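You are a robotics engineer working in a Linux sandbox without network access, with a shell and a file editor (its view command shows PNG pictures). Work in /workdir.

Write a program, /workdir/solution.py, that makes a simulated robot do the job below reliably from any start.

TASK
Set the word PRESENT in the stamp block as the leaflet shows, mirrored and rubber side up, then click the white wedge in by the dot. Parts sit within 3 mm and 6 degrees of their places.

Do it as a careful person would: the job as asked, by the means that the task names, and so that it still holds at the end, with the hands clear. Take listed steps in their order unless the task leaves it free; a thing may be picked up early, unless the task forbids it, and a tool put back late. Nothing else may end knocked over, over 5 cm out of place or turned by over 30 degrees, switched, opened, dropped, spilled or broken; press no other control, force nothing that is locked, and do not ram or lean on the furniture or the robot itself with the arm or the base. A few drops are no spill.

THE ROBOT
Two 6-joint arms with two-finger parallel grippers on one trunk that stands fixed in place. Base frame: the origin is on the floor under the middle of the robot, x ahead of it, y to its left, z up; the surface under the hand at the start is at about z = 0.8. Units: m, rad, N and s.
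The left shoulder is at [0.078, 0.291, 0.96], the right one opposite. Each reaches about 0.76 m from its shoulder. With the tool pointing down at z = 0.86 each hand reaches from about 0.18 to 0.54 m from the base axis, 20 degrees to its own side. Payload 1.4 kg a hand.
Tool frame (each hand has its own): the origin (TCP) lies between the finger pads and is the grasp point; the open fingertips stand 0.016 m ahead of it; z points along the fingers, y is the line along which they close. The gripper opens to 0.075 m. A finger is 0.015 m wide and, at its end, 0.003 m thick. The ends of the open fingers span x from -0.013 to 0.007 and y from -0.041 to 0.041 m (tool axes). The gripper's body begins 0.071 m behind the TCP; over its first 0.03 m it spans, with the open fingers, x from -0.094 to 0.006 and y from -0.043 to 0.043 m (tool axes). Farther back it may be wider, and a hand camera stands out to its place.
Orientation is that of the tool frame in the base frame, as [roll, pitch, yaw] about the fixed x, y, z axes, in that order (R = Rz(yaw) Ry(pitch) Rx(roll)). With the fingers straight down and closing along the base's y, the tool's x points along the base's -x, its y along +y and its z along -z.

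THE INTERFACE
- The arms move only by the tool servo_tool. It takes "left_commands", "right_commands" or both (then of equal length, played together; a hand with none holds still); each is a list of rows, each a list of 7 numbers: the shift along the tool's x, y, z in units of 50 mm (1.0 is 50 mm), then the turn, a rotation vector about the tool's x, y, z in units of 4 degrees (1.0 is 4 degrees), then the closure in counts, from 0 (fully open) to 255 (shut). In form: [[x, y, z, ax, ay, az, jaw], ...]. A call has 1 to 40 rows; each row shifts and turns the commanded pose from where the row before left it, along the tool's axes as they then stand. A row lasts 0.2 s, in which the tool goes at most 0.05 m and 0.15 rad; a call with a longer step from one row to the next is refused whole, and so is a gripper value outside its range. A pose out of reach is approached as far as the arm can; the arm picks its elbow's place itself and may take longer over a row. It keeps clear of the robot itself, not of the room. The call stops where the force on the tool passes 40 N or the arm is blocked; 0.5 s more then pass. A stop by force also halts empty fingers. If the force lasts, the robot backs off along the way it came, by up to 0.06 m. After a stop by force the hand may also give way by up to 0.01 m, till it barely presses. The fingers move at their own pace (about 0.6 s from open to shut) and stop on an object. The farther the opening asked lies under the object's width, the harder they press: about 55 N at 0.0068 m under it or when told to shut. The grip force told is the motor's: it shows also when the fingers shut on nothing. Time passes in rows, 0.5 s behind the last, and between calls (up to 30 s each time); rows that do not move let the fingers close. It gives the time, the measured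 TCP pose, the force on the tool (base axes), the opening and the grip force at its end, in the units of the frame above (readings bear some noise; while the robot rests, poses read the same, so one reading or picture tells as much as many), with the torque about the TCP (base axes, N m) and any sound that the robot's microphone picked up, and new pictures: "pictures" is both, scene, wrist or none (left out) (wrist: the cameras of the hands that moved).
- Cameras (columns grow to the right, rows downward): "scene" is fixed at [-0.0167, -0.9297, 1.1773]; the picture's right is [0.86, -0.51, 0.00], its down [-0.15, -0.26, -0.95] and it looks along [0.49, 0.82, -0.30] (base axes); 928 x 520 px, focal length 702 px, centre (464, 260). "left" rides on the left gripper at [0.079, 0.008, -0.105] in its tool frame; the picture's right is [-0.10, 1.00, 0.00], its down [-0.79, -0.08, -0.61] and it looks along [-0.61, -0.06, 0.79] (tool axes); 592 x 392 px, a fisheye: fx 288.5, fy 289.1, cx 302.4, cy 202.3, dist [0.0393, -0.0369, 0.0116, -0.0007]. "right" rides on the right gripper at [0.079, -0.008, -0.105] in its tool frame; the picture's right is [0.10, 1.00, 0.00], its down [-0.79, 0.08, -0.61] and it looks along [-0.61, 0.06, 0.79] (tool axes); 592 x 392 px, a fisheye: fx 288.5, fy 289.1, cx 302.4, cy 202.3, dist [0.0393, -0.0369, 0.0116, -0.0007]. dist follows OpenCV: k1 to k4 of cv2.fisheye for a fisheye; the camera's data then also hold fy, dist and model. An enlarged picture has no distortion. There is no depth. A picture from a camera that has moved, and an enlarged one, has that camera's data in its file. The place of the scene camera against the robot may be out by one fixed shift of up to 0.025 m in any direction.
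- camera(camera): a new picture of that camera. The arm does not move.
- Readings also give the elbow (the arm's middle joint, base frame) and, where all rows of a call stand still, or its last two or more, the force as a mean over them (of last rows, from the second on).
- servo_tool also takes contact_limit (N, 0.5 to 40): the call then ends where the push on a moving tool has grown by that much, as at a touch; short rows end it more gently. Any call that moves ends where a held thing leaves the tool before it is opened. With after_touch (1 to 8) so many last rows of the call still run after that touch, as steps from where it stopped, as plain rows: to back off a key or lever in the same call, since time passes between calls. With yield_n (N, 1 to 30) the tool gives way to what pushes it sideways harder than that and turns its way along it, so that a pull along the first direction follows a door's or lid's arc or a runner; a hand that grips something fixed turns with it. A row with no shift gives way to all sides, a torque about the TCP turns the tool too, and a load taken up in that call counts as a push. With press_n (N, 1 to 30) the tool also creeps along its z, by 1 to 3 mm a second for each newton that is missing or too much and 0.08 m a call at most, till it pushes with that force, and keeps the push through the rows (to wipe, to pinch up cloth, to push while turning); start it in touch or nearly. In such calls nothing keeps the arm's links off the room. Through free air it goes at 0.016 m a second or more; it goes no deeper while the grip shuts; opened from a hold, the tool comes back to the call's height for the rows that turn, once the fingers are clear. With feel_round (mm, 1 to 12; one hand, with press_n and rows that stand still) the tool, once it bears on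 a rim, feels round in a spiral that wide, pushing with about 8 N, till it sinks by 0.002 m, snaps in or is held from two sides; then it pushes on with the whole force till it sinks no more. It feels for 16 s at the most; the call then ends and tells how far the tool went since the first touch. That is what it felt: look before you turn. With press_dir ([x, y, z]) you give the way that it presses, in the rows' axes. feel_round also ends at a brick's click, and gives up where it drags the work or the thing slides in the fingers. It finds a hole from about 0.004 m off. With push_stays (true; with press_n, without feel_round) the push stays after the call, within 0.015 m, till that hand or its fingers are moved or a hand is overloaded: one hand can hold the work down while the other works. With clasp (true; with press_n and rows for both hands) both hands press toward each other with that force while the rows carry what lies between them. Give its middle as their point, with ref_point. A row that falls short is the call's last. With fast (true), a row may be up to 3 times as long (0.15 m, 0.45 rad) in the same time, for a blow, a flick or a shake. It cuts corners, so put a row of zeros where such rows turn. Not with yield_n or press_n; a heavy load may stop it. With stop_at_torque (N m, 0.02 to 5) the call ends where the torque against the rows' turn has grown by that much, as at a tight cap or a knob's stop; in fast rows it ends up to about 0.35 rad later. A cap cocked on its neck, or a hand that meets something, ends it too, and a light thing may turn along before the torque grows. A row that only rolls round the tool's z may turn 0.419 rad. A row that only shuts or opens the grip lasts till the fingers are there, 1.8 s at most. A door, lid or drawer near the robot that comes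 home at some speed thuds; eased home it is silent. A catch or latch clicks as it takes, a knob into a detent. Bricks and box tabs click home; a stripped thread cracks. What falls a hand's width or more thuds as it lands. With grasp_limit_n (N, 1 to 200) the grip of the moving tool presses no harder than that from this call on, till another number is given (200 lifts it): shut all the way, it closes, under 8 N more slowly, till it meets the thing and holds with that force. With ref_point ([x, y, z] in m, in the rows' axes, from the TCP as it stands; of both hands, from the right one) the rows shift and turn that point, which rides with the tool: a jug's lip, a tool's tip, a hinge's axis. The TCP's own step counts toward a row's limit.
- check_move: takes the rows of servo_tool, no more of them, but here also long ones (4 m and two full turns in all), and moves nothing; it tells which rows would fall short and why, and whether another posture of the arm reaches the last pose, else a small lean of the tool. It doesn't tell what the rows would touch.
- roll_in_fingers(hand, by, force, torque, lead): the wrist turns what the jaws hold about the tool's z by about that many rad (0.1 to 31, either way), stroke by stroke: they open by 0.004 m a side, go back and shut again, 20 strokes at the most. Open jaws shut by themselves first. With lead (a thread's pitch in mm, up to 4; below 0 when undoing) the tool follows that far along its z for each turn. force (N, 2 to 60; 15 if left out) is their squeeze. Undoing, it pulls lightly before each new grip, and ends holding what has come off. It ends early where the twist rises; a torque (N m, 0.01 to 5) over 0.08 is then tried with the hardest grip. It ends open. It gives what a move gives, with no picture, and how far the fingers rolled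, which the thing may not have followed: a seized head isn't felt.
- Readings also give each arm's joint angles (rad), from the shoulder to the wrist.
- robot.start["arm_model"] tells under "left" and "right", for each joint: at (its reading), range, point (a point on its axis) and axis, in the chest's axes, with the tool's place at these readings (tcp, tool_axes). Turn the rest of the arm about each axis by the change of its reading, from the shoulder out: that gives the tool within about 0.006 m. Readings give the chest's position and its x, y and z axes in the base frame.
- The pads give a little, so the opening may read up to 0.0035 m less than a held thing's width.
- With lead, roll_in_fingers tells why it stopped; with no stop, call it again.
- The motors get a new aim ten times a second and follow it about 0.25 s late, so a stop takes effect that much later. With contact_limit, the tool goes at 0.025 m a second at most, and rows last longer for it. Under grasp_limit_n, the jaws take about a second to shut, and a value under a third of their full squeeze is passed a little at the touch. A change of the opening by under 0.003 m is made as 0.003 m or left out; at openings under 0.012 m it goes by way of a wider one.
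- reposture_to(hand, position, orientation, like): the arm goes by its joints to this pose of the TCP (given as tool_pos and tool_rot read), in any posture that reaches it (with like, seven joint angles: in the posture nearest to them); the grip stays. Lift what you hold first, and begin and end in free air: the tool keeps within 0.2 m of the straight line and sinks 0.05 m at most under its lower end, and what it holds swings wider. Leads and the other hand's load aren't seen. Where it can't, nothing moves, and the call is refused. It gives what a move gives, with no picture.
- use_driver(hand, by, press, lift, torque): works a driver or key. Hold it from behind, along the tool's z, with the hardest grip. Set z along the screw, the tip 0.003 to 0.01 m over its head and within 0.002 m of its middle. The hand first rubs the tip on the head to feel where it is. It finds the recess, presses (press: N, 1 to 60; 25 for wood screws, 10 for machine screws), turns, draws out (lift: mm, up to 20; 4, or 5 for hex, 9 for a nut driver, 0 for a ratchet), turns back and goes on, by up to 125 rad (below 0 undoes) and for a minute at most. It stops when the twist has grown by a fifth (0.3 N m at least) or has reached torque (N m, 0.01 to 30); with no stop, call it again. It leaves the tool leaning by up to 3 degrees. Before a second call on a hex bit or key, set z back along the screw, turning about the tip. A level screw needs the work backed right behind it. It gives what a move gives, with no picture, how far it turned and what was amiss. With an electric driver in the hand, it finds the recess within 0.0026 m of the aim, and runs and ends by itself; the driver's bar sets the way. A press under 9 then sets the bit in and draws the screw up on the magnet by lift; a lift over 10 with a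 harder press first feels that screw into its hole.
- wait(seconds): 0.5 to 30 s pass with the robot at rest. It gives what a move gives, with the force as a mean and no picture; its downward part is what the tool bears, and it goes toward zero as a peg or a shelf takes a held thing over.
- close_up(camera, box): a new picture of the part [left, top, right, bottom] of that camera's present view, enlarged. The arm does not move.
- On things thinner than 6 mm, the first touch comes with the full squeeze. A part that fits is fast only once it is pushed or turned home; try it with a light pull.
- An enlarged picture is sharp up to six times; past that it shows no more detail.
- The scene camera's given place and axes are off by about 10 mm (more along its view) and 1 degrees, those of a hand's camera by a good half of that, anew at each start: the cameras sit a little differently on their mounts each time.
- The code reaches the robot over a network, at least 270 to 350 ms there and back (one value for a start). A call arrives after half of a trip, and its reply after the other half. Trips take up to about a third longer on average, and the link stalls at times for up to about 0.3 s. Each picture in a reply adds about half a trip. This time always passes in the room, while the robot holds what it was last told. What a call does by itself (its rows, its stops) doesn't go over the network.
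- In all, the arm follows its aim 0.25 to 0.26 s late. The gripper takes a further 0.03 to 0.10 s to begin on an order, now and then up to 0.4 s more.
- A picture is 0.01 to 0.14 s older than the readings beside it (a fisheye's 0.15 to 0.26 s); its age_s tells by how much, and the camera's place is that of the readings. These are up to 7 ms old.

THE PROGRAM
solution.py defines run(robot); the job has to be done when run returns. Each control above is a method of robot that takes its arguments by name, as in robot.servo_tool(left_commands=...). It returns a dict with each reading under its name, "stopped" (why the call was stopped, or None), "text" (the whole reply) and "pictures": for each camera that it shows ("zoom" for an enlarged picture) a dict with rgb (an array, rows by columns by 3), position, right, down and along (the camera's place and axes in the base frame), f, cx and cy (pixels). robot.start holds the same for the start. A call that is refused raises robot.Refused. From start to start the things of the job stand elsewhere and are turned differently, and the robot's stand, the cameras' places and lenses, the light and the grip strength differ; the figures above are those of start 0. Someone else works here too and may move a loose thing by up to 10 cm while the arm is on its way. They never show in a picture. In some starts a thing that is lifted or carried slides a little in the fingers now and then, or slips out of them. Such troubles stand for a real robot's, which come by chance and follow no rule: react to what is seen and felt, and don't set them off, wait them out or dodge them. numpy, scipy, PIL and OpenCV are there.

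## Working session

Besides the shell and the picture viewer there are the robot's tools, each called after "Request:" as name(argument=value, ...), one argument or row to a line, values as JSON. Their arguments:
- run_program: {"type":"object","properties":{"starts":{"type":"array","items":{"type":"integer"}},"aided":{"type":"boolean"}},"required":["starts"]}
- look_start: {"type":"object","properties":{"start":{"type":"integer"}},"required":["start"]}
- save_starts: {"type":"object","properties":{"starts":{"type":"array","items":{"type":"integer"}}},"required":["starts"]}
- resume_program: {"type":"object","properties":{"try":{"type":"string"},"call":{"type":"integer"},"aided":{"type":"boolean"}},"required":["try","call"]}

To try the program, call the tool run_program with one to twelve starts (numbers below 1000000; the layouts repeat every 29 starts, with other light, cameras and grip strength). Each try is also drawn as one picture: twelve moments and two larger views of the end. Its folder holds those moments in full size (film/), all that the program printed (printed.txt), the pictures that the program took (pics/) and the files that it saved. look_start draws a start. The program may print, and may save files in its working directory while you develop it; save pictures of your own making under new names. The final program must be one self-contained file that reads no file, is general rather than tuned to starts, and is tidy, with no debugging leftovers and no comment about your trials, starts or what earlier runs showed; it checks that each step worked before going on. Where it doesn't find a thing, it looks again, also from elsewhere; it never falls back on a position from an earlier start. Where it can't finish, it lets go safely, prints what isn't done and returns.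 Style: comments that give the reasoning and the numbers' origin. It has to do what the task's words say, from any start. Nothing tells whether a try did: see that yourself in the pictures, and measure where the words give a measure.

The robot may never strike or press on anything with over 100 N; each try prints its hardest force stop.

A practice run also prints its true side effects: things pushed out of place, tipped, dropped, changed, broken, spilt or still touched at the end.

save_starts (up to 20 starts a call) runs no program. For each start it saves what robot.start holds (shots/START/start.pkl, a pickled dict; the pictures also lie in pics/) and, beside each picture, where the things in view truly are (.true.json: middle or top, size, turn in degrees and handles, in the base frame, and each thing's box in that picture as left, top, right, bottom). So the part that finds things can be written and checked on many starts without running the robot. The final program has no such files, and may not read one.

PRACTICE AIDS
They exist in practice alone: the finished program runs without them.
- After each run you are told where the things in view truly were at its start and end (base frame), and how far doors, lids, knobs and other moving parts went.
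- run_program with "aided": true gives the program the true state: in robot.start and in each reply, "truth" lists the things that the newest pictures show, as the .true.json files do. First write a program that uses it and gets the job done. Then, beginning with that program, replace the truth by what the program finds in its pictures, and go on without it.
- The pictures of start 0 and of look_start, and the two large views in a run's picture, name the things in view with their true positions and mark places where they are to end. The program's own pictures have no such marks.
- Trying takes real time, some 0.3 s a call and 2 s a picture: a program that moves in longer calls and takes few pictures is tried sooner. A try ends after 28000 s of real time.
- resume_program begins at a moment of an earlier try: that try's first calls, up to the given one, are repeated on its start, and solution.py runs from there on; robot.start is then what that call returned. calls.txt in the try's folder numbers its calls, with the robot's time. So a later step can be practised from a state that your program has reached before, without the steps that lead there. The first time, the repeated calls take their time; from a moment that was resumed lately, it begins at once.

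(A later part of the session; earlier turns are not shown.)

```bash
cd /workdir; cat src/5_scene.py src/6_room.py
```

```text
# ---------------------------------------------------------------------------------------------
# Finding the fingers, the block, the leaflet and the loose parts
# ---------------------------------------------------------------------------------------------

# A finger's outline as its camera sees it (tool frame, y from the finger's inner face): down the
# outer front edge, across the tip and back up the inner rear edge.
FINGER_OUTLINE = np.array([[7.6, 20.3, -45], [6.5, 7.6, -11.7], [6.0, 3.0, 16], [6.0, 0.4, 16],
                           [-6.7, 0.4, 16.3], [-31.5, 0.4, -18]]) / 1000


def fit_mount(picture, side, opening):
    """The camera's true pose in the tool frame, from the open fingers' outlines; None if unclear."""
    corners = FINGER_OUTLINE + [0, opening / 2, 0]
    edges = np.vstack([segment(a, b, 0.002) for a, b in zip(corners, corners[1:])])
    edges = np.vstack([edges, edges * [1, -1, 1, -1, 1, -1]])
    view = View(picture, nominal_mount(side), [])
    light = view.tone.mean(2)
    pixels, normals = view.edge_normals(np.eye(4), edges)
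    inward = view.pixels(np.c_[np.full(len(edges), -0.005), np.sign(edges[:, 1]) * (opening / 2 + 0.006),
                               np.full(len(edges), -0.02)]) - pixels
    outward = -np.sign(np.median((inward * normals).sum(1)))
    # The mount may be out by some 5 mm, and by more along the view: try all shifts to 3 times that.
    shifts = grid(np.arange(-14, 15), np.arange(-14, 15), np.arange(-24, 25, 3)) / 1000 @ view.pose[:3, :3].T
    places, beside = view.pixels(edges[::3, :3] + shifts[:, None]), 1.5 * outward * normals[::3]
    contrast = (sample(light, places + beside) - sample(light, places - beside)).clip(-1, 3).mean(1)
    T = pose(p=shifts[contrast.argmax()])
    for reach in (3, 2, 1.5, 1.5):
        pixels, normals = view.edge_normals(T, edges)
        offsets = np.arange(-reach - 1, reach + 1.1, 0.25)
        rise = np.gradient(profiles(light, pixels, normals, offsets), axis=1) * 4 * outward
        offset, steepness = nearest_peak(rise, offsets, reach)
        slopes = view.edge_slopes(T, edges, pixels, normals)
        step, _ = robust_step(slopes, offset, 0.3 * ramp(steepness, 0.1, 1), reach / 5,
                              firmness([0.02] * 3 + [0.01] * 3), untwist(inv(T)))
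        T = T @ twist(step)
    fitting = (np.abs(offset - slopes @ step) < 0.5) & (steepness > 0.3)
    return inv(T) @ view.pose if fitting.mean() > 0.65 else None


def plan_view(view, xs, ys, z):
    """The picture laid onto a level plane, rows along x: its points, colours and what is seen."""
    points = grid(xs, ys, [z])
    shape = (len(xs), len(ys))
    return (points.reshape(shape + (3,)), sample(view.rgb, view.pixels(points)).reshape(shape + (3,)),
            view.sees(points).reshape(shape))


def guess_block(view):
    """Likely poses of the block in a view posed in the base frame: a reddish bar on a yellowish board."""
    cell = 0.004
    points, rgb, seen = plan_view(view, np.arange(0.15, 0.85, cell), np.arange(-0.55, 0.55, cell), 0.8 - TABLE_Z - 0.01)
    logs = np.log(rgb + 6)
    red = (logs[..., 0] - logs[..., 1]).clip(0, 0.45)
    yellow = (logs[..., 0] - logs[..., 2]).clip(0, 0.45)
    red, yellow = (np.where(seen, m, m[seen].mean()).astype(np.float32) for m in (red, yellow))
    found = []
    for yaw in rad(np.arange(-30, 31, 6)):
        x, y, _ = (grid(np.arange(-45, 46), np.arange(-72, 73), [0]) * cell @ rot(2, yaw)).T.reshape(3, 91, 145)
        score = 0
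        for image, outside in ((red, np.maximum(np.abs(x) - BLOCK_X, np.abs(y) - BLOCK_Y)),
                               (yellow, np.maximum(np.abs(x - BOARD_MID) - BOARD_X, np.abs(y) - BOARD_Y))):
            inner, ring = outside < 0, (outside > 0.005) & (outside < 0.035)
            score = score + cv2.filter2D(image, -1, (inner / inner.sum() - ring / ring.sum()).astype(np.float32))
        best = np.unravel_index(score.argmax(), score.shape)
        found.append((score[best], pose(rot(2, yaw), points[best] + 0.01 * UP)))
    return [T for _, T in sorted(found, key=lambda pair: -pair[0])[:3]]


def fit_fixture(view, covariance, solids, rough):
    """How the block and board seem displaced in a view, the covariance of that, and the share of
    their edges that fit. If rough, their colours first draw the fit in from 30 pixels away."""
    T, prior = np.eye(4), np.linalg.inv(covariance)
    logs = np.log(view.tone ** 2 + 4)
    red, yellow = (logs[..., 0] - logs[..., 1]).clip(0, 0.45), (logs[..., 0] - logs[..., 2]).clip(-0.1, 0.4)
    for reach in (30, 24, 16, 10) * rough + (6, 4, 3, 3):
        moved = carried(T, FIXTURE.solids + solids)
        ok = view.sees(apply(T, FIXTURE.edges[:, :3]), moved)
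        if reach > 6:                              # only where the block and the board end
            far = (np.cross(FIXTURE.edges[:, 3:], UP) * (view.eye - FIXTURE.edges[:, :3])).sum(1) < 0
            ok &= np.isin(FIXTURE.names, ("foot", "board foot")) | np.isin(FIXTURE.names, ("rim", "board")) & far
        if ok.sum() < 30:
            return np.eye(4), covariance, 0.0
        edges = FIXTURE.edges[ok]
        pixels, normals = view.edge_normals(T, edges)
        if reach > 6:
            offsets = np.arange(-reach - 5.0, reach + 5.5)
            of_board = np.isin(FIXTURE.names[ok], ("board", "board foot"))[:, None]
            sums = np.where(of_board, *(profiles(m, pixels, normals, offsets) for m in (yellow, red))).cumsum(1)
            rise = (sums[:, :-10] + sums[:, 10:] - 2 * sums[:, 5:-5]) / 5
            offset, height = nearest_peak(rise, offsets[5:-5] + 0.5, reach)
            weights, scale = ramp(height, 0, 0.12) ** 2, reach / 6
        else:
            offset, steepness = find_edges(view, pixels, normals, reach)
            weights, scale = ramp(steepness, 0, 0.6) ** 2, reach / 4
        slopes = view.edge_slopes(T, edges, pixels, normals)
        # Neighbouring points of an edge err alike, so five count as one.
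        step, information = robust_step(slopes, offset, weights / 5, scale, prior, untwist(inv(T)))
        T = T @ twist(step)
    return T, np.linalg.inv(information), np.mean((np.abs(offset - slopes @ step) < 1) & (weights > 0.1))


# The leaflet's stand (origin in the middle of its foot): a sheet that leans back by 30 degrees.
LEAFLET_FOOT, LEAFLET_TOP, LEAFLET_BACK, LEAFLET_HALF = (-0.099, 0.0), (0.055, 0.267), 0.097, 0.21
# Its brown drawings of the block, as corners in mm: to the left of its middle, and up the sheet.
LEAFLET_DRAWINGS = [[(192, 212), (102, 201), (105, 173), (194, 187)], [(87, 200), (-203, 200), (-203, 152), (87, 160)],
                    [(197, 77), (118, 69), (124, 17), (197, 26)], [(88, 103), (-48, 87), (-45, 45), (90, 63)],
                    [(-62, 88), (-199, 88), (-199, 49), (-62, 49)]]


def find_leaflet(views):
    """The pose of the leaflet's stand beside the board, and how well its drawings match."""
    across, up, _ = grid(np.arange(-200, 201, 12), np.arange(8, 240, 12), [0]).T
    brown = np.array([any(cv2.pointPolygonTest(np.float32(d), (a, u), False) > 0 for d in LEAFLET_DRAWINGS)
                      for a, u in zip(across, up)]) * 1.0
    sheet = np.c_[LEAFLET_FOOT[0] + up / 2000, across / 1000, 0.002 + up / 1000 * np.cos(rad(30))]
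    centre = np.array([-0.04, -0.5, 0.0])
    for span in ((0.13, 0.12, 0.27), (0.02, 0.02, 0.05)):
        places = centre + grid(*(np.linspace(-s, s, 13) for s in span))
        poses = pose(rot(2, places[:, 2]), np.c_[places[:, :2], np.full(len(places), TABLE_Z)])
        points = apply(poses, sheet)
        match = 0
        for view in views:
            pixels = view.pixels(points)
            chroma, brightness = view.chroma(sample(blur(view.rgb, 1.5), pixels))
            height, width = view.rgb.shape[:2]
            seen = (brightness > -1.3) & (np.abs(pixels - [width / 2, height / 2]) < [width / 2, height / 2]).all(-1)
            looks_brown = ramp(chroma[..., 0], 0.06, 0.18)
            match = match + (seen * (looks_brown - 0.3) * (brown - brown.mean())).mean(1) / brown.var()
        centre = places[match.argmax()]
    return poses[match.argmax()], match.max()


def colour_spots(view, colours):
    """For each colour, the places on or round the board where the picture shows a patch of it
    that is about as large as a part. The wedge (None) stands out only against the board."""
    cell = 0.002
    points, rgb, seen = plan_view(view, np.arange(-0.26, 0.2, cell), np.arange(-0.36, 0.36, cell), -0.016)
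    found = {}
    for colour in colours:
        patch = view.likeness(rgb, colour)[BODY] * seen
        if colour is None:
            behind = view.eye + (points - view.eye) * (BOARD_Z - view.eye[2]) / (-0.016 - view.eye[2])
            patch *= (ground(behind) > TABLE_Z) * (norm(view.chroma(rgb)[0], axis=-1) < 0.2)
            patch = cv2.morphologyEx(patch, cv2.MORPH_OPEN, np.ones((3, 3)))
        amount = blur(patch, 0.008 / cell)
        peaks = (amount == cv2.dilate(amount, np.ones((11, 11)))) & (amount > 0.1)
        found[colour] = points[peaks][np.argsort(-amount[peaks])[:5]]
    return found
# ---------------------------------------------------------------------------------------------
# What the arms must keep clear of
# ---------------------------------------------------------------------------------------------

TIP = grid((0.006, -0.0065), (0, 0.003), [0.016])  # a fingertip's corners; y from its inner face


def hand_balls(opening):
    """Balls (x, y, z, radius) in the tool frame that stand for the gripper and its camera. Away
    from the fingertips the radius includes room for a degree or two of error."""
    balls = []
    # Sections of a finger: z, rear x, thickness, radius.
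    for z, back, thick, radius in ((0.016, -0.0065, 0.003, 0), (0.008, -0.012, 0.0045, 0), (0, -0.018, 0.006, 0),
                                   (-0.012, -0.027, 0.008, 0.001), (-0.026, -0.041, 0.013, 0.002),
                                   (-0.04, -0.057, 0.019, 0.003), (-0.051, -0.09, 0.022, 0.003)):
        xs = np.linspace(back, 0.006, 2 + int((0.006 - back) / 0.016))
        for s in (1, -1):
            balls += [(x, s * (opening / 2 + thick), z, radius) for x in xs]
            balls += [(x, s * opening / 2, z, radius) for x in (xs[0], xs[-1])]
    balls += [(*p, 0.005) for p in grid((-0.092, -0.06, -0.028, 0.004), (-0.045, -0.022, 0, 0.022, 0.045), [-0.068])]
    balls += [(*p, 0.008) for p in grid((-0.09, -0.044, 0.002), (-0.042, 0.042), [-0.09])]
    balls += [(x, y, z, 0.005) for x, z in ((0.099, -0.114), (0.082, -0.13), (0.086, -0.1)) for y in (-0.017, 0.017)]
    balls += [(x, 0, -0.116, 0.012) for x in (0.015, 0.04, 0.065)]
    balls += [(-0.044, 0, z, 0.038) for z in (-0.11, -0.14, -0.17)]
    return np.array(balls)


# Balls on the forearm and on the wrist's first link, by their place in the chain of links().
ARM_BALLS = {2: np.array([(x, 0, 0.06, 0.045) for x in (0.05, 0.1, 0.15, 0.2, 0.245)]),
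             3: np.array([(0.035, 0, 0.04, 0.04), (0.074, 0, 0.06, 0.043), (0.074, 0, 0.0, 0.035)])}


class Room:
    """The surroundings as convex solids."""

    def __init__(self, parts, leaflet, parked):
        """parts: those that stand in the way; parked: the other hand's tool pose."""
        things = [grid((BOARD_MID - BOARD_X, BOARD_MID + BOARD_X), (-BOARD_Y, BOARD_Y), (-0.1, BOARD_Z)),
                  grid((-BLOCK_X, BLOCK_X), (-BLOCK_Y, BLOCK_Y), (-0.1, 0)),
                  # The painter's things behind the board: pens and a lid close by, then a jar, then bottles.
                  grid((0.145, 0.5), (-0.6, 0.6), (-0.1, TABLE_Z + 0.02)),
                  grid((0.086, 0.5), (0.165, 0.26), (-0.1, TABLE_Z + 0.016)),
                  grid((0.135, 0.5), (0.08, 0.2), (-0.1, TABLE_Z + 0.09)),
                  grid((0.24, 0.5), (-0.6, 0.6), (-0.1, 0.25)),
                  apply(parked, grid((-0.11, 0.11), (-0.07, 0.07), (-0.3, 0.03)))]
        things += [grid((-CLEAT_X, CLEAT_X), (s * SLOT_Y, s * CLEAT_Y), (-0.1, CLEAT_Z)) for s in (1, -1)]
        # A stamp's rubber is narrower than its body, so its box ends at the plate.
        things += [apply(part.pose, grid((-1, 1), (-1, 1), (-1, 0.9)) * part.half) for part in parts]
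        profile = (LEAFLET_FOOT, LEAFLET_TOP, (LEAFLET_BACK, 0.0))
        self.leaflet = apply(leaflet, [(x, s * (LEAFLET_HALF + 0.004), z) for x, z in profile for s in (1, -1)])
        self.things = [(corners.min(0) - 0.06, corners.max(0) + 0.06, solid(corners).astype(np.float32))
                       for corners in things + [self.leaflet]]

    def gaps(self, points):
        """The distance of each point from the nearest solid, or less; exact enough within 6 cm."""
        flat = points.reshape(-1, 3).astype(np.float32)
        x, y, z = np.ascontiguousarray(flat.T)
        gaps = np.minimum(z - TABLE_Z, 0.06)
        for low, high, planes in self.things:
            near = np.flatnonzero((x > low[0]) & (x < high[0]) & (y > low[1]) & (y < high[1]) & (z < high[2]))
            gaps[near] = np.minimum(gaps[near], (planes[:, :3] @ flat[near].T + planes[:, 3:]).max(0))
        return gaps.reshape(points.shape[:-1])
```

```bash
cd /workdir; cat src/7_hand.py src/8_plan.py
```

```text
# ---------------------------------------------------------------------------------------------
# One arm with its gripper and camera
# ---------------------------------------------------------------------------------------------

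class Setback(Exception):
    """A step did not work out; the job looks again and goes on from what it finds."""


FULL_OPENING = 0.075
# A moving joint trails its command by its friction. Measured in slow steps (rad): the middle of
# that band, and its half width.
LAG_MIDDLE = np.array([0, -0.003, -0.0015, 0, 0, 0])
LAG = np.array([0.005, 0.017, 0.004, 0.0065, 0.008, 0.0065])
# How far the readings may be out before any picture: each joint's zero, the arm's base against
# the block, and a rest at the tool that changes with the posture.
ERROR_SPREAD = np.r_[[0.035] * 6, [0.012] * 3, 0.01, 0.01, 0.04, [0.0015] * 3, [0.007] * 3]


class Hand:
    """Moves one arm, and learns from its pictures where that arm truly is."""

    def __init__(self, robot, side):
        self.robot, self.side = robot, side
        self.mount = nominal_mount(side)
        self.base = np.eye(4)                      # the base frame in the block's, once that is found
        self.errors, self.covariance = np.zeros(18), np.diag(ERROR_SPREAD ** 2)
        self.read(robot.start)
        self.aim = self.command = self.pictured = self.joints
        self.heading = np.zeros(6)                 # to which side of its friction band each joint leans
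        self.in_step = False                       # whether command is what the robot aims at
        self.jaw = FULL_OPENING
        self.load = None                           # the held part, and its pose in the tool frame
        self.home = ik(side, pose(attitude(0, 8), (0.24, 0.33 * SIDES[side], 1.03)))

    # ----- Where the arm is

    def read(self, reply):
        self.reply = reply
        turn = Rotation.from_euler("xyz", reply[f"{self.side}_tool_rot"]).as_matrix()
        self.reading = pose(turn, reply[f"{self.side}_tool_pos"])
        self.joints = ik(self.side, self.reading)
        self.opening = reply[f"{self.side}_opening"]

    def tool_at(self, q, errors=None):
        errors = self.errors if errors is None else errors
        return twist(errors[..., 6:12]) @ self.base @ fk(self.side, q + errors[..., :6]) @ twist(errors[..., 12:])

    @property
    def tool(self):
        return self.tool_at(self.joints)

    def solve(self, T):
        """The joint readings at which the tool truly stands at T."""
        base = twist(self.errors[6:12]) @ self.base
        return ik(self.side, inv(base) @ T @ inv(twist(self.errors[12:]))) - self.errors[:6]

    def clearances(self, q, room, opening, load=None):
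        """The gap between the room and each ball of the arm, the hand and its load."""
        chain = links(self.side, q + self.errors[:6])
        base = twist(self.errors[6:12]) @ self.base
        balls = hand_balls(opening)
        if load:
            corners = grid((-1, 0, 1), (-1, 0, 1), (-1, 1)) * load[0].half
            balls = np.vstack([balls, np.c_[apply(load[1], corners), np.zeros(len(corners))]])
        groups = [(self.tool_at(q), balls)] + [(base @ chain[k], group) for k, group in ARM_BALLS.items()]
        points = np.concatenate([apply(T, group[:, :3]) for T, group in groups], -2)
        return room.gaps(points) - np.concatenate([group[:, 3] for _, group in groups])

    def strain(self, T, room, opening, lift=0.03):
        """A cost of tool poses: nil with room all round, infinite where the arm cannot stand or
        cannot rise straight up by lift."""
        q = self.solve(T)
        slack = np.minimum(joint_room(q), joint_room(self.solve(pose(p=lift * UP) @ T)))
        cost = np.full(len(T), np.inf)
        # 0.05 rad leave room for the friction band and for small corrections.
        ok = np.flatnonzero(slack > 0.05)
        for chunk in np.array_split(ok, len(ok) // 1500 + 1) if len(ok) else []:
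            gaps = self.clearances(q[chunk], room, opening)
            cost[chunk] = np.where(gaps.min(1) > 0.001, 0.25 * (ramp(gaps, 0.008, 0) ** 2).sum(1), np.inf)
        return cost + ramp(slack, 0.2, 0.05) ** 2

    # ----- Seeing

    def view_of(self, picture):
        fingers = carried(inv(self.mount), finger_solids(self.opening))
        return View(picture, self.tool @ self.mount, fingers)

    def picture(self):
        return self.robot.camera(camera=self.side)["pictures"][self.side]

    def look(self, solids):
        """A new picture, placed by the block and board in it."""
        view = self.view_of(self.picture())
        self.place(view, solids)
        return view

    def place(self, view, solids):
        """Fits a view to the block and lets a Kalman filter put the misfit down to the arm's errors."""
        kept = np.r_[np.ones(12), [np.exp(-norm(self.joints - self.pictured) / 0.5) * 0.9] * 6]
        self.errors = self.errors * kept
        self.covariance = self.covariance * np.outer(kept, kept) + np.diag((1 - kept ** 2) * ERROR_SPREAD ** 2)
        self.pictured = self.joints
        view.pose = self.tool @ self.mount
        slopes = untwist(self.tool_at(self.joints, self.errors + 1e-5 * np.eye(18)) @ inv(self.tool)).T * 1e5
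        before = slopes @ self.covariance @ slopes.T
        unsure = np.trace(before[:3, :3]) > 0.008 ** 2
        for rough in (True,) if unsure else (False, True):
            shift, after, share = fit_fixture(view, before, solids, rough)
            if share > 0.68:
                gain = self.covariance @ slopes.T @ np.linalg.inv(before)
                self.errors = self.errors + gain @ untwist(inv(shift))
                self.covariance = self.covariance - gain @ (before - after) @ gain.T
                view.pose = inv(shift) @ view.pose
                break
        view.balance()
        log("  place", self.side, "share %.2f" % share, "rough" * rough, (untwist(inv(self.tool) @ shift @ self.tool) * 1e3).round(1))
        return share > 0.68

    def enlarge(self, view, point, size):
        """A close-up of size (m) across round a point of the view just taken."""
        half = int(np.clip(view.scale(point) * size * 500, 48, 190))
        limit = np.array(view.rgb.shape[1::-1]) - half
        x, y = np.clip(view.pixels(point), half, limit).astype(int).tolist()
        reply = self.robot.close_up(camera=self.side, box=[x - half, y - half, x + half, y + half])
        zoom = View(reply["pictures"]["zoom"], view.pose, view.fingers)
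        zoom.board_colour = view.board_colour
        return zoom

    # ----- Moving

    def rows(self, commands):
        T = fk(self.side, np.vstack([self.command, commands]))
        steps = untwist(inv(T[:-1]) @ T[1:])
        jaw = round(255 * (1 - self.jaw / FULL_OPENING))
        return np.c_[steps[:, :3] / 0.05, np.degrees(steps[:, 3:]) / 4, np.full(len(steps), jaw)].tolist()

    def send(self, commands, **options):
        """Plays joint commands, a row each. A stop ends it with a Setback."""
        for first in range(0, len(commands), 40):
            batch = commands[first:first + 40]
            self.read(self.robot.servo_tool(**{f"{self.side}_commands": self.rows(batch)}, **options))
            self.command = batch[-1]
            if self.reply["stopped"]:
                self.rest()
                raise Setback(f"the {self.side} arm stopped: {self.reply['stopped']}")

    def rest(self):
        """After the robot has moved by its own rules, its aim is only known to be near the reading."""
        self.aim = self.command = self.joints
        self.heading, self.in_step = np.zeros(6), False

    def get_in_step(self):
        """Rows are relative, so in free air the aim is set anew by an absolute move on the spot."""
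        q = np.clip(self.command, JOINT_LOW + 0.02, JOINT_HIGH - 0.02)
        T = fk(self.side, q)
        try:
            self.read(self.robot.reposture_to(
                hand=self.side, position=T[:3, 3].tolist(), like=self.reply[f"{self.side}_joint angles"],
                orientation=Rotation.from_matrix(T[:3, :3]).as_euler("xyz").tolist()))
            self.command, self.in_step = q, True
        except self.robot.Refused:
            pass

    def between(self, a, b, step):
        """Joint angles from a (left out) to b, at most step and 0.13 rad apart at the tool."""
        T = fk(self.side, np.linspace(a, b, 9))
        moves = untwist(inv(T[:-1]) @ T[1:])
        count = 8 * max(norm(moves[:, :3], axis=1).max() / step, norm(moves[:, 3:], axis=1).max() / 0.13)
        return np.linspace(a, b, int(count) + 2)[1:]

    def follow(self, path, step=0.04, trim=0.0):
        """Goes through joint readings, each command leading its joint by the friction band."""
        commands, start = [self.command], self.joints
        for q in path:
            self.heading = np.clip(self.heading + (q - start) / 0.004, -1, 1)
            lead = LAG_MIDDLE + LAG * self.heading + trim
            commands.extend(self.between(commands[-1], np.clip(q + lead, JOINT_LOW + 0.015, JOINT_HIGH - 0.015), step))
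            start = q
        self.aim = start
        self.send(commands[1:])

    def straight(self, T, step=0.012):
        """Moves the tool along a line to T."""
        start = self.tool
        move = untwist(inv(start) @ T)
        shares = np.linspace(0, 1, int(norm(move[:3]) / 0.012) + 2)[1:]
        path = self.solve(start @ twist(shares[:, None] * move))
        if joint_room(path).min() < -0.1:
            raise Setback("a pose is out of reach")
        self.follow(path, step)

    def settle(self, T, tolerance, point=(0, 0, 0.012), tries=5):
        """Corrects until a point of the tool is within tolerance (x, y, z) of its place at T."""
        q, trim = self.solve(T), np.zeros(6)
        for attempt in range(tries + 1):
            miss = apply(self.tool, [point])[0] - apply(T, [point])[0]
            log("  settle", attempt, (miss * 1e3).round(1), ((q - self.joints) * 1e3).round())
            if (np.abs(miss) < tolerance).all() or attempt == tries:
                return miss
            # A joint that is still short of where it was heading has more friction than allowed for.
            short = q - self.joints
            trim = np.where(short * self.heading > 0, trim + 0.7 * short * (norm(q - self.aim) < 0.02), 0.5 * trim)
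            self.follow([q], trim=trim.clip(-0.03, 0.03))

    def rise(self, height):
        """Goes straight up, as far as the joints allow."""
        path = self.solve(pose(p=np.linspace(0, height, 5)[1:, None] * UP) @ self.tool)
        path = path[path[:, 2] > 0.3]
        if len(path):
            self.follow(np.clip(path, JOINT_LOW + 0.02, JOINT_HIGH - 0.02), 0.015)

    def set_jaw(self, opening):
        self.jaw = min(opening, FULL_OPENING)
        self.send([self.command] * 2)

    def route(self, goal, room):
        """The shortest of some simple joint paths to the goal that keeps clear of the room."""
        start, opening = self.joints, max(self.opening, self.jaw)

        def raised(q, height):
            above = self.solve(pose(p=height * UP) @ self.tool_at(q))
            return np.clip(above if above[2] > 0.3 else q, JOINT_LOW + 0.03, JOINT_HIGH - 0.03)

        def keeps_clear(a, b):
            qs = np.vstack([a, self.between(a, b, 0.012)])
            gaps = self.clearances(qs, room, opening, self.load)
            # 15 mm all round while travelling; near the ends, as much as there is there.
            tools = self.tool_at(qs)[:, :3, 3]
            needed = np.full(gaps.shape, 0.015)
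            for place, there in ends:
                needed = np.minimum(needed, there - 0.003 + 0.2 * norm(tools - place, axis=1)[:, None])
            return (gaps > needed).all()

        ends = [(self.tool_at(q)[:3, 3], self.clearances(q, room, opening, self.load)) for q in (start, goal)]
        s = SIDES[self.side]
        middles = self.solve(pose(attitude(-25 * s, np.array([15, 25, 25, 25])),
                                  [(-0.1, 0.06 * s, 0.12), (-0.08, 0, 0.16), (-0.15, 0.02 * s, 0.2), (-0.04, -0.05 * s, 0.12)]))
        middles = [[]] + [[q] for q in middles if joint_room(q) > 0.03] + [[raised((start + goal) / 2, 0.06)]]
        heights = (0, 0.03, 0.07)
        paths = [[raised(start, up)] * (up > 0) + middle + [raised(goal, down)] * (down > 0) + [goal]
                 for up, middle, down in product(heights, middles, heights)]
        known = {}
        for path in sorted(paths, key=lambda path: norm(np.diff([start] + path, axis=0), axis=1).sum()):
            for a, b in zip([start] + path, path):
                key = a.tobytes() + b.tobytes()
                if key not in known:
                    known[key] = keeps_clear(a, b)
                if not known[key]:
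                    break
            else:
                return path
        raise Setback(f"the {self.side} arm has no free way")

    def travel(self, goal, room):
        if not self.in_step:
            self.get_in_step()
        self.follow(self.route(goal, room))
# ---------------------------------------------------------------------------------------------
# Planning grasps
# ---------------------------------------------------------------------------------------------

GRASP_STEP = rad(5)
# The tool's orientation in a part's frame: the axis that it closes along, which way round, and
# its turn about that axis.
GRASPS = np.array([[rot(axis, np.arange(72) * GRASP_STEP) @ np.c_[np.cross(y, z), y, z]
                    for y in (np.eye(3)[axis], -np.eye(3)[axis]) for z in [np.eye(3)[axis - 1]]]
                   for axis in range(3)]).reshape(-1, 3, 3)
GRASP_AXIS = np.repeat(np.arange(3), 144)
SPARE_OPENING = 0.016                              # 8 mm beside each finger on the way down
INSERT_DEPTH = 0.0065                              # deep enough for the slot to guide a part that is let go
INSERT_GAP = 0.005                                 # between a stamp going in and its neighbour


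def tilt_of(R):
    """How far the fingers lean toward the camera's side, in degrees."""
    return np.degrees(np.arctan2(-R[..., 2, 0], -R[..., 2, 2]))


def usable(R):
    """Whether the tool may stand so by the table: beyond -40 degrees its heel touches, beyond 55
    its camera. Its fingers must also close about level."""
    return (np.abs(tilt_of(R) - 7.5) < 48) & (np.abs(R[..., 2, 1]) < 0.5)


def grasp_pose(part, T, R, width):
    """The tool's pose, with orientation R, that takes a part at T by its top 11 mm or so.
    Also gives how far the fingertips then reach below its top."""
    heights = apply(T, part.skin)[..., 2]
    top, bottom = heights.max(-1), heights.min(-1)
    tips = np.vstack([(TIP + [0, y, 0]) * [1, s, 1] for s in (1, -1) for y in (width / 2, (width + SPARE_OPENING) / 2)])
    tool = pose(R, T[..., :3, 3] - R @ [-0.002, 0, 0.01])
    corners = apply(tool, tips)
    under = np.max([ground(corners + offset) for offset in grid((-0.002, 0.002), (-0.002, 0.002), [0])], 0)
    wanted = bottom + np.clip(top - bottom - 0.011, 0, 0.012)
    rise = np.maximum(wanted - corners[..., 2].min(-1), (under + 0.0035 - corners[..., 2]).max(-1))
    upward = UP - R[..., 1] * R[..., 2:, 1]        # within the plane between the fingers
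    tool[..., :3, 3] += upward * (rise / upward[..., 2])[..., None]
    return tool, top - corners[..., 2].min(-1) - rise


def grasp_costs(hand, part, poses, room):
    """The cost of each of GRASPS for a part at each of the poses."""
    R = poses[:, None, :3, :3] @ GRASPS
    costs = np.full(R.shape[:2], np.inf)
    for axis in range(3):
        which, grasp = np.nonzero(usable(R) & (GRASP_AXIS == axis))
        if len(which):
            width = 2 * part.half[axis]
            tools, depth = grasp_pose(part, poses[which], R[which, grasp], width)
            costs[which, grasp] = (hand.strain(tools, room, width + SPARE_OPENING)
                                   + np.where(depth > 0.006, ramp(depth, 0.01, 0.006), np.inf)
                                   + 0.3 * ramp(np.abs(tilt_of(R[which, grasp])), 15, 50) ** 2
                                   + 4 * np.abs(R[which, grasp, 2, 1]) + 0.5 * (axis == 2))
    return costs


def slot_poses(part, y):
    """The part's poses in the slot: letter upright as seen from the robot, and for a part that is
    alike either way also half turned."""
    yaws = rad([-90, 90][:1 + part.symmetric])
    return pose(rot(2, yaws), (0, y, part.half[2] - INSERT_DEPTH))


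def insertion_strain(hand, tools, room):
    """The camera must see the slot from above, so leaning toward it costs."""
    return hand.strain(tools, room, 2 * PART_Y + 0.002, 0.035) + ramp(tilt_of(tools[:, :3, :3]), 15, 50)


def askew(part):
    """Turns about the closing axis, in grasp steps, from which a part let go still falls onto the
    face that was meant, and their costs. The wedge's foot is only 8 mm wide."""
    return [(0, 0.0), (1, 0.4), (-1, 0.4)] + [(2, 1.0), (-2, 1.0)] * bool(part.colour)


def free_places(room, count=7):
    """Well-spread places on the board with the most room round them."""
    points = grid(np.arange(-0.11, 0.051, 0.01), np.arange(-0.2, 0.201, 0.01), [BOARD_Z])
    ring = np.vstack([[0, 0, 0]] + [rot(2, np.arange(12) * np.pi / 6) @ [r, 0, 0] for r in (0.012, 0.026, 0.04, 0.055)])
    blocked = room.gaps(points[:, None] + ring + 0.006 * UP) < 0.004
    radius = np.where(blocked, norm(ring, axis=1), 0.07).min(1) + 0.01 * (1 - blocked.mean(1))
    places = []
    while len(places) < count and radius.max() > 0.035:
        places.append(points[radius.argmax()])
        radius[norm(points - places[-1], axis=1) < 0.055] = 0
    return np.array(places).reshape(-1, 3)


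class Plan:
    """The cheapest chain of grasps that takes a part from where it lies into the slot, by way of
    set-downs on free places of the board where one grasp does not do."""

    def __init__(self, hands, part, y, rooms, tried):
        self.part, self.goals = part, slot_poses(part, y)
        faces = [np.eye(3)]
        if part.pose[2, 2] < 0.8:                  # it needs turning over, maybe in two goes
            faces += [rot(1, np.pi / 2), rot(1, -np.pi / 2)] + [rot(0, np.pi / 2), rot(0, -np.pi / 2)] * bool(part.colour)
        if part.pose[2, 2] < -0.8:
            faces.append(rot(0, np.pi))
        turns = (rot(2, rad(np.arange(0, 360, 30)))[:, None] @ faces).reshape(-1, 3, 3)
        self.stops = part.settled(pose(turns, free_places(rooms[0])[:, None]).reshape(-1, 4, 4))

        take, put, insert = [], [], []
        for hand, room in zip(hands, rooms):
            costs = grasp_costs(hand, part, np.concatenate([self.stops, part.pose[None]]), room)
            take.append(costs)
            by_turn = costs[:-1].reshape(len(self.stops), -1, 72)
            put.append(np.min([np.roll(by_turn, k, 2) + extra for k, extra in askew(part)], 0).reshape(costs[:-1].shape))
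            insert.append(np.full(len(GRASPS), np.inf))
            for goal in self.goals:
                R = goal[:3, :3] @ GRASPS
                ok = usable(R) & (GRASP_AXIS == 1)
                stood = pose(goal[:3, :3], (-0.08, 0, BOARD_Z + part.half[2]))
                tools = goal @ inv(stood) @ grasp_pose(part, stood, R[ok], 2 * PART_Y)[0]
                insert[-1][ok] = np.minimum(insert[-1][ok], insertion_strain(hand, tools, room))
        take, put, insert = np.hstack(take), np.hstack(put), np.hstack(insert)

        # Each grasp costs 2. onward: the cost of going on with a grasp once the part is held in it.
        onward = insert
        for _ in range(4):
            self.remaining = 2 + (take[:-1] + onward).min(1)
            onward = np.minimum(insert, (put + self.remaining[:, None]).min(0))
        total = take[-1] + onward
        for hand_index, grasp in tried:            # after a failure, prefer another way
            alike = np.einsum("gij,ij->g", part.pose[:3, :3] @ GRASPS, grasp) > 2.85
            total.reshape(len(hands), -1)[hand_index, alike] += 1.5
        self.cost = total.min()
        self.hand_index, self.grasp = divmod(total.argmin(), len(GRASPS))

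    def destination(self, hand, held, room):
        """For the part as it truly sits in the hand: whether it can go into the slot, and the pose
        to bring it to."""
        tools = self.goals @ inv(held)
        across = abs(held[1, 1]) > 0.9             # held by the faces that meet the slot's walls
        direct = insertion_strain(hand, tools, room) if across else [np.inf]
        options = [(np.min(direct), True, self.goals[np.argmin(direct)])]
        for k, extra in askew(self.part):
            turned = inv(held)[:3, :3] @ rot(1, k * GRASP_STEP) @ held[:3, :3]
            poses = self.part.settled(self.stops @ pose(turned))
            tools = poses @ inv(held)
            ok = np.flatnonzero(usable(tools[:, :3, :3]) & np.isfinite(self.remaining))
            if len(ok):
                costs = hand.strain(tools[ok], room, hand.opening + 0.01) + extra + self.remaining[ok]
                options.append((costs.min(), False, poses[ok[costs.argmin()]]))
        return min(options, key=lambda option: option[0])
```

```bash
cd /workdir; cat rec.py data.py u1.py collect.py; cat solution.py; nproc; free -g
```

```text
"""dev wrapper: logs every call+reply (pictures by file reference) and redirects prints to log.txt"""
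import pickle,sys,os,glob,time,numpy as np,cv2,traceback
class Rec:
    def __init__(s,robot):
        s._r=robot; s.start=robot.start; s.Refused=robot.Refused; s._f=open('rec.pkl','wb'); s._n=0; s.n=0
        s._dump('start',{},robot.start)
    def _dump(s,name,kw,r):
        r=dict(r); pics={}
        for k,p in r.get('pictures',{}).items():
            p=dict(p); p['rgb']=cv2.imencode('.png',p['rgb'],[cv2.IMWRITE_PNG_COMPRESSION,1])[1]; pics[k]=p
        r['pictures']=pics
        pickle.dump((name,kw,r),s._f); s._f.flush()
    def note(s,**kw): pickle.dump(('note',kw,{'pictures':{}}),s._f)
    def __getattr__(s,name):
        f=getattr(s._r,name)
        def g(**kw):
            s.n+=1
            try: r=f(**kw)
            except s.Refused as e:
                s._dump(name,kw,{'refused':str(e)}); print('REFUSED',name,e); raise
            s._dump(name,kw,r); return r
        return g
def load(d):
    out=[]
    with open(d+'/rec.pkl','rb') as f:
        while True:
            try: out.append(pickle.load(f))
            except Exception: break
    return out
def decode(r):
    r=dict(r); r['pictures']={k:dict(p,rgb=cv2.imdecode(p['rgb'],1)) for k,p in r['pictures'].items()}; return r
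def wrap(fn):
    def run(robot):
        out=sys.stdout; sys.stdout=open('log.txt','w',buffering=1); t=time.time(); c=time.process_time()
        try: fn(Rec(robot))
        except Exception: traceback.print_exc(file=sys.stdout); print(traceback.format_exc()[-600:],file=out)
        finally:
            print('real %.0f s, cpu %.0f s'%(time.time()-t,time.process_time()-c)); sys.stdout.close(); sys.stdout=out
            print(''.join(open('log.txt').readlines()[-2:])[-300:])
    return run
import rec,numpy as np,json
from core import *
STARTS=(0,1,2,3,7,11,17)
def truth(s):
    TR={}
    for c in ['scene','left','right']:
        for t in json.load(open(f'/workdir/shots/{s%29}/pics/000_{c}.true.json'))['things']: TR[(t['name'],tuple(t['centre']))]=t
    return list(TR.values())
def block(s):
    pur=[t for t in truth(s) if 'purple' in t['name']][0]['centre']; return np.array([pur[0]+.09,pur[1]-.19,.833])
def views(s,d=None):
    L=rec.load(d or f'/workdir/runs/007_start{s}'); last=L[0][2]; out=[]; part=None
    for i,(n,kw,r) in enumerate(L):
        if 'left_tool_pos' in r: last=r
        if n=='note': part=kw['part']
        if n in('camera','close_up'):
            p=rec.decode(r)['pictures']; p=p.get('zoom') or p[kw['camera']]
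            out.append(dict(i=i,h=kw['camera'],p=p,r=last,zoom=n=='close_up',part=part,box=kw.get('box'))); part=None
    return out
import pickle,time,sys,data,core
from sol import *
from mont import mont
np.set_printoptions(precision=3,suppress=True,linewidth=170)
fits=pickle.load(open('fits.pkl','rb')); F={(f['s'],f['i']):f for f in fits}
MT={(0,'left'):[-2.9,2.7,1.1],(0,'right'):[-1.7,2.4,-3.7],(1,'left'):[-2.2,0,5.1],(1,'right'):[6,.7,4],(2,'left'):[2.3,-4.9,3.6],(2,'right'):[.1,1.6,7.9],(3,'left'):[2.4,2.3,7],(3,'right'):[.5,-2.5,9.5],(7,'left'):[-1.9,-2.9,-4.9],(7,'right'):[5.3,-4,3.7],(11,'left'):[-1,-.6,-10.7],(11,'right'):[1,0,-4.7],(17,'left'):[-7.8,0,-12.8],(17,'right'):[-3.2,2,7.9]}
PARTS={c or 'locking':Part(n,c,w) for n,c,w in WORD+SPARES}
def mkview(s,v,f,base=None):
    h=v['h']; M=nominal_mount(h)@pose(p=np.array(MT[s,h])/1e3)
    V=View(v['p'],inv(f['X']),carried(inv(M),finger_solids(f['r'][h+'_opening'])))
    if base is None: V.balance()
    else: V.board_colour=base.board_colour
    return V
def draw(V,part,T,size=.024,px=300):
    c=V.pixels(T[None,:3,3])[0]; r=V.scale(T[:3,3])*size*1e3; k=px/2/r
    im=cv2.warpAffine(V.rgb,np.array([[k,0,px/2-k*c[0]],[0,k,px/2-k*c[1]]]),(px,px),flags=cv2.INTER_CUBIC).clip(0,255).astype(np.uint8)[:,:,::-1].copy()
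    for u in V.pixels(apply(T,shown_edges(V,part,T,[])[:,:3])): cv2.circle(im,tuple(int(a*16) for a in (u-c)*k+px/2),18,(255,0,255),-1,cv2.LINE_AA,4)
    return im
if __name__=='__main__':
  ims=[];lab=[];rng=np.random.default_rng(0)
  for s in data.STARTS:
    VV={v['i']:v for v in data.views(s)}
    for i,v in VV.items():
        t=v['part']
        if not t or t['name'][:2] in('pi','pu') or (len(sys.argv)>2 and sys.argv[2] not in t['name']): continue
        f=F[s,i-2]; V0=mkview(s,VV[i-2],f); V=mkview(s,v,f,V0) if sys.argv[1]=='z' else V0; part=PARTS[t['name'].split()[0]]; c=np.array(t['centre'])-data.block(s)
        t0=time.time(); R=locate([V],part,c+np.r_[rng.uniform(-.005,.005,2),0],12,FIXTURE.solids); t0=time.time()-t0; T=R[0][1]
        alt=[sc for sc,A in R if difference(part,A,T)>.005]; tilt=np.degrees(np.arccos(T[2,2].clip(-1,1))); yaw=np.degrees(np.arctan2(T[1,0],T[0,0])); dy=(yaw-t['yaw']+180)%360-180
        if part.symmetric: dy=(dy+90)%180-90
        bad=norm(T[:3,3]-c)>.002 or abs(tilt-t['tilt'])>5 or (t['tilt']==0 and abs(dy)>3)
        if bad or t['tilt'] or R[0][0]<.75 or (alt and R[0][0]-alt[0]<.04):
            print(s,i,part.name,'BAD' if bad else '',((T[:3,3]-c)*1e3).round(1),'tilt %.0f/%d dyaw %.1f'%(tilt,t['tilt'],dy),agreement([V],part,T,FIXTURE.solids),'%.2f'%R[0][0],np.round(alt[:1],2),'%.2fs'%t0)
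            ims.append(draw(V,part,T));lab.append(f'{s} {i}')
  mont(ims[:24],6,'m1.png',1,lab)
from core import *
import os,pickle
def safe(h,q,ey,zmin=.875):
    T=links(h,q); P=np.r_[apply(T[-1],[[0,.04,.016],[0,-.04,.016],[-.09,.06,-.05],[-.09,-.06,-.05],[.1,0,-.11],[.086,0,-.1],[-.044,0,-.18]]),apply(T[3],[[0,0,0],[.074,0,.085]])]
    return margin(q)>.06 and P[:,2].min()>zmin and P[:,1].min()>ey+.055 and not ((P[:,0]>.6)&(P[:,2]<.93)).any()
def run(robot):
    s=int(os.getcwd().split('start')[-1]); rng=np.random.default_rng(s)
    import json
    TR={}
    for c in ['scene','left','right']:
        for t in json.load(open(f'/workdir/shots/{s%29}/pics/000_{c}.true.json'))['things']: TR[(t['name'],tuple(t['centre']))]=t
    pur=[t for t in TR.values() if 'purple' in t['name']][0]['centre']; B=np.array([pur[0]+.09,pur[1]-.19,.833]); ey=B[1]-.27
    parts=[t for t in TR.values() if 'letter' in t['name'] or 'wedge' in t['name']]
    A={h:Arm(robot,h) for h in ('left','right')}
    home={h:ik(h,frame(ori(0,0),[.25,.3 if h=='left' else -.3,1.0])) for h in A}
    def pathok(h,a,b): return all(safe(h,q,ey) for q in np.linspace(a,b,12))
    for h in ('right','left'):
        a=A[h]; T=reading(h,a.r)
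        if T[0,3]>.4: T[0,3]=.3; a.go(ik(h,T))
        a.go(home[h]); a.sync(home[h]+[0,0,0,-.01,0,0])
    done=set()
    for h in ('left','right'):
        a=A[h]; M=mount(h); sg=1 if h=='left' else -1
        a.jaw=0; a.go(a.cmd,a.cmd); robot.camera(camera=h); robot.close_up(camera=h,box=[205,105,405,305])
        a.jaw=255; a.go(a.cmd,a.cmd); robot.close_up(camera=h,box=[255,140,355,240])
        hub=ik(h,frame(ori(-sg*25,10),[B[0]-.1,B[1]+sg*.08,.96])); a.go(hub); robot.camera(camera=h)
        def visit(q):
            if pathok(h,a.cmd,q): a.go(q)
            elif pathok(h,a.cmd,hub) and pathok(h,hub,q): a.go(hub,q)
            else: return False
            return True
        n=0
        for k in range(4000):
            if n>=7: break
            T=frame(ori(rng.uniform(-120,120),rng.uniform(-35,35)),B+[rng.uniform(-.1,.02),rng.uniform(-.1,.1),rng.uniform(.04,.1)])
            q=ik(h,T); P=apply(inv(T@M),B+[[0,.09,0],[0,-.09,0]])
            if not safe(h,q,ey) or (np.abs(P[:,:2]/P[:,2:])>[.9,.55]).any() or (P[:,1]/P[:,2]).mean()>.1: continue
            a.jaw=180
            if visit(q): robot.camera(camera=h); n+=1
        for i,t in enumerate(parts):
            c=np.array(t['centre'])
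            if i in done or (h=='left' and c[1]<B[1]-.03): continue
            for rep in range(2 if ('wedge' in t['name'] or t['tilt']) else 1):
              for k in range(3000):
                T=frame(ori(rng.uniform(-120,120),rng.uniform(-35,35)),c+[rng.uniform(-.06,.06),rng.uniform(-.06,.06),rng.uniform(.05,.08+k*2e-5)])
                q=ik(h,T); P=apply(inv(T@M),c[None])[0]; u=P[:2]/P[2]
                if not safe(h,q,ey,.86) or abs(u[0])>.3+k*2e-4 or not -.5<u[1]<-.08: continue
                a.jaw=120
                if visit(q):
                    cam=Cam(robot.camera(camera=h)['pictures'][h]); u=cam.proj(c[None])[0]
                    u=np.clip(u,60,[532,332]).astype(int).tolist()
                    robot.note(part=t); robot.close_up(camera=h,box=[u[0]-60,u[1]-60,u[0]+60,u[1]+60]); done.add(i); break
        a.go(hub,home[h])
def stick(robot):
    rng=np.random.default_rng(0); h='left'; a=Arm(robot,h); log=[]
    a.sync(ik(h,frame(ori(0,0),[.25,.3,1.0])))
    for T in (frame(ori(70,-20),[.47,.12,.89]),frame(ori(-90,25),[.5,.03,.89])):
        q0=ik(h,T); a.go(q0)
        for mode in ('step','dither','dither2','slow'):
            for k in range(14):
                q=ik(h,frame(p=rng.uniform(-.008,.008,3))@T); c0,r0=a.cmd,a.q
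                if mode=='step': a.play([q])
                elif mode=='slow': a.play(list(np.linspace(c0,q,7)[1:]))
                else:
                    amp=np.array([.012,.02,.035,.03,.02,.02])*(1 if mode=='dither' else 2)
                    a.play([q+amp*f for f in ((1,-.8,.6,-.4,.2,0) if mode=='dither' else (.6,-.55,.5,-.45,.4,-.35,.3,-.25,.2,-.1,0))])
                log.append((mode,c0,r0,q,a.q,a.r[h+'_force'],a.r[h+'_torque']))
    pickle.dump(log,open('stick.pkl','wb'))
def stick2(robot):
    rng=np.random.default_rng(0); h='left'; a=Arm(robot,h); log=[]
    a.sync(ik(h,frame(ori(0,0),[.25,.3,1.0])))
    q0=ik(h,frame(ori(70,-20),[.47,.15,.9])); a.go(q0); st=np.array([.002,.004,.004,.003,.002,.002])
    def rec_(m): log.append((m,a.cmd-q0,a.q-q0))
    q=q0.copy()
    for sg,n in ((1,14),(-1,26),(1,22)):
        for k in range(n): q=q+sg*st; a.play([q]); rec_('stair')
    for A in (4,5,6,7,8,10,12):
        for sg in (1,1,-1,-1):
            c=a.q; a.play([c,c+sg*A*st*[1,1,1,1,1,1]*(1 if A<12 else .95),c]); rec_('pulse%d'%(sg*A))
    for n in (1,3,6):
      for sg in (1,-1,1,-1):
        a.play(list(np.linspace(a.cmd,q0+sg*st*(5 if n==1 else 10),n+1)[1:])); rec_('ramp%d'%n)
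    pickle.dump(log,open('stick.pkl','wb'))
import sys,os
sys.path.insert(0,'/workdir')
import rec,collect
run=rec.wrap(collect.stick2)
2
               total        used        free      shared  buff/cache   available
Mem:               3           0           3           0           0           3
Swap:              0           0           0
```

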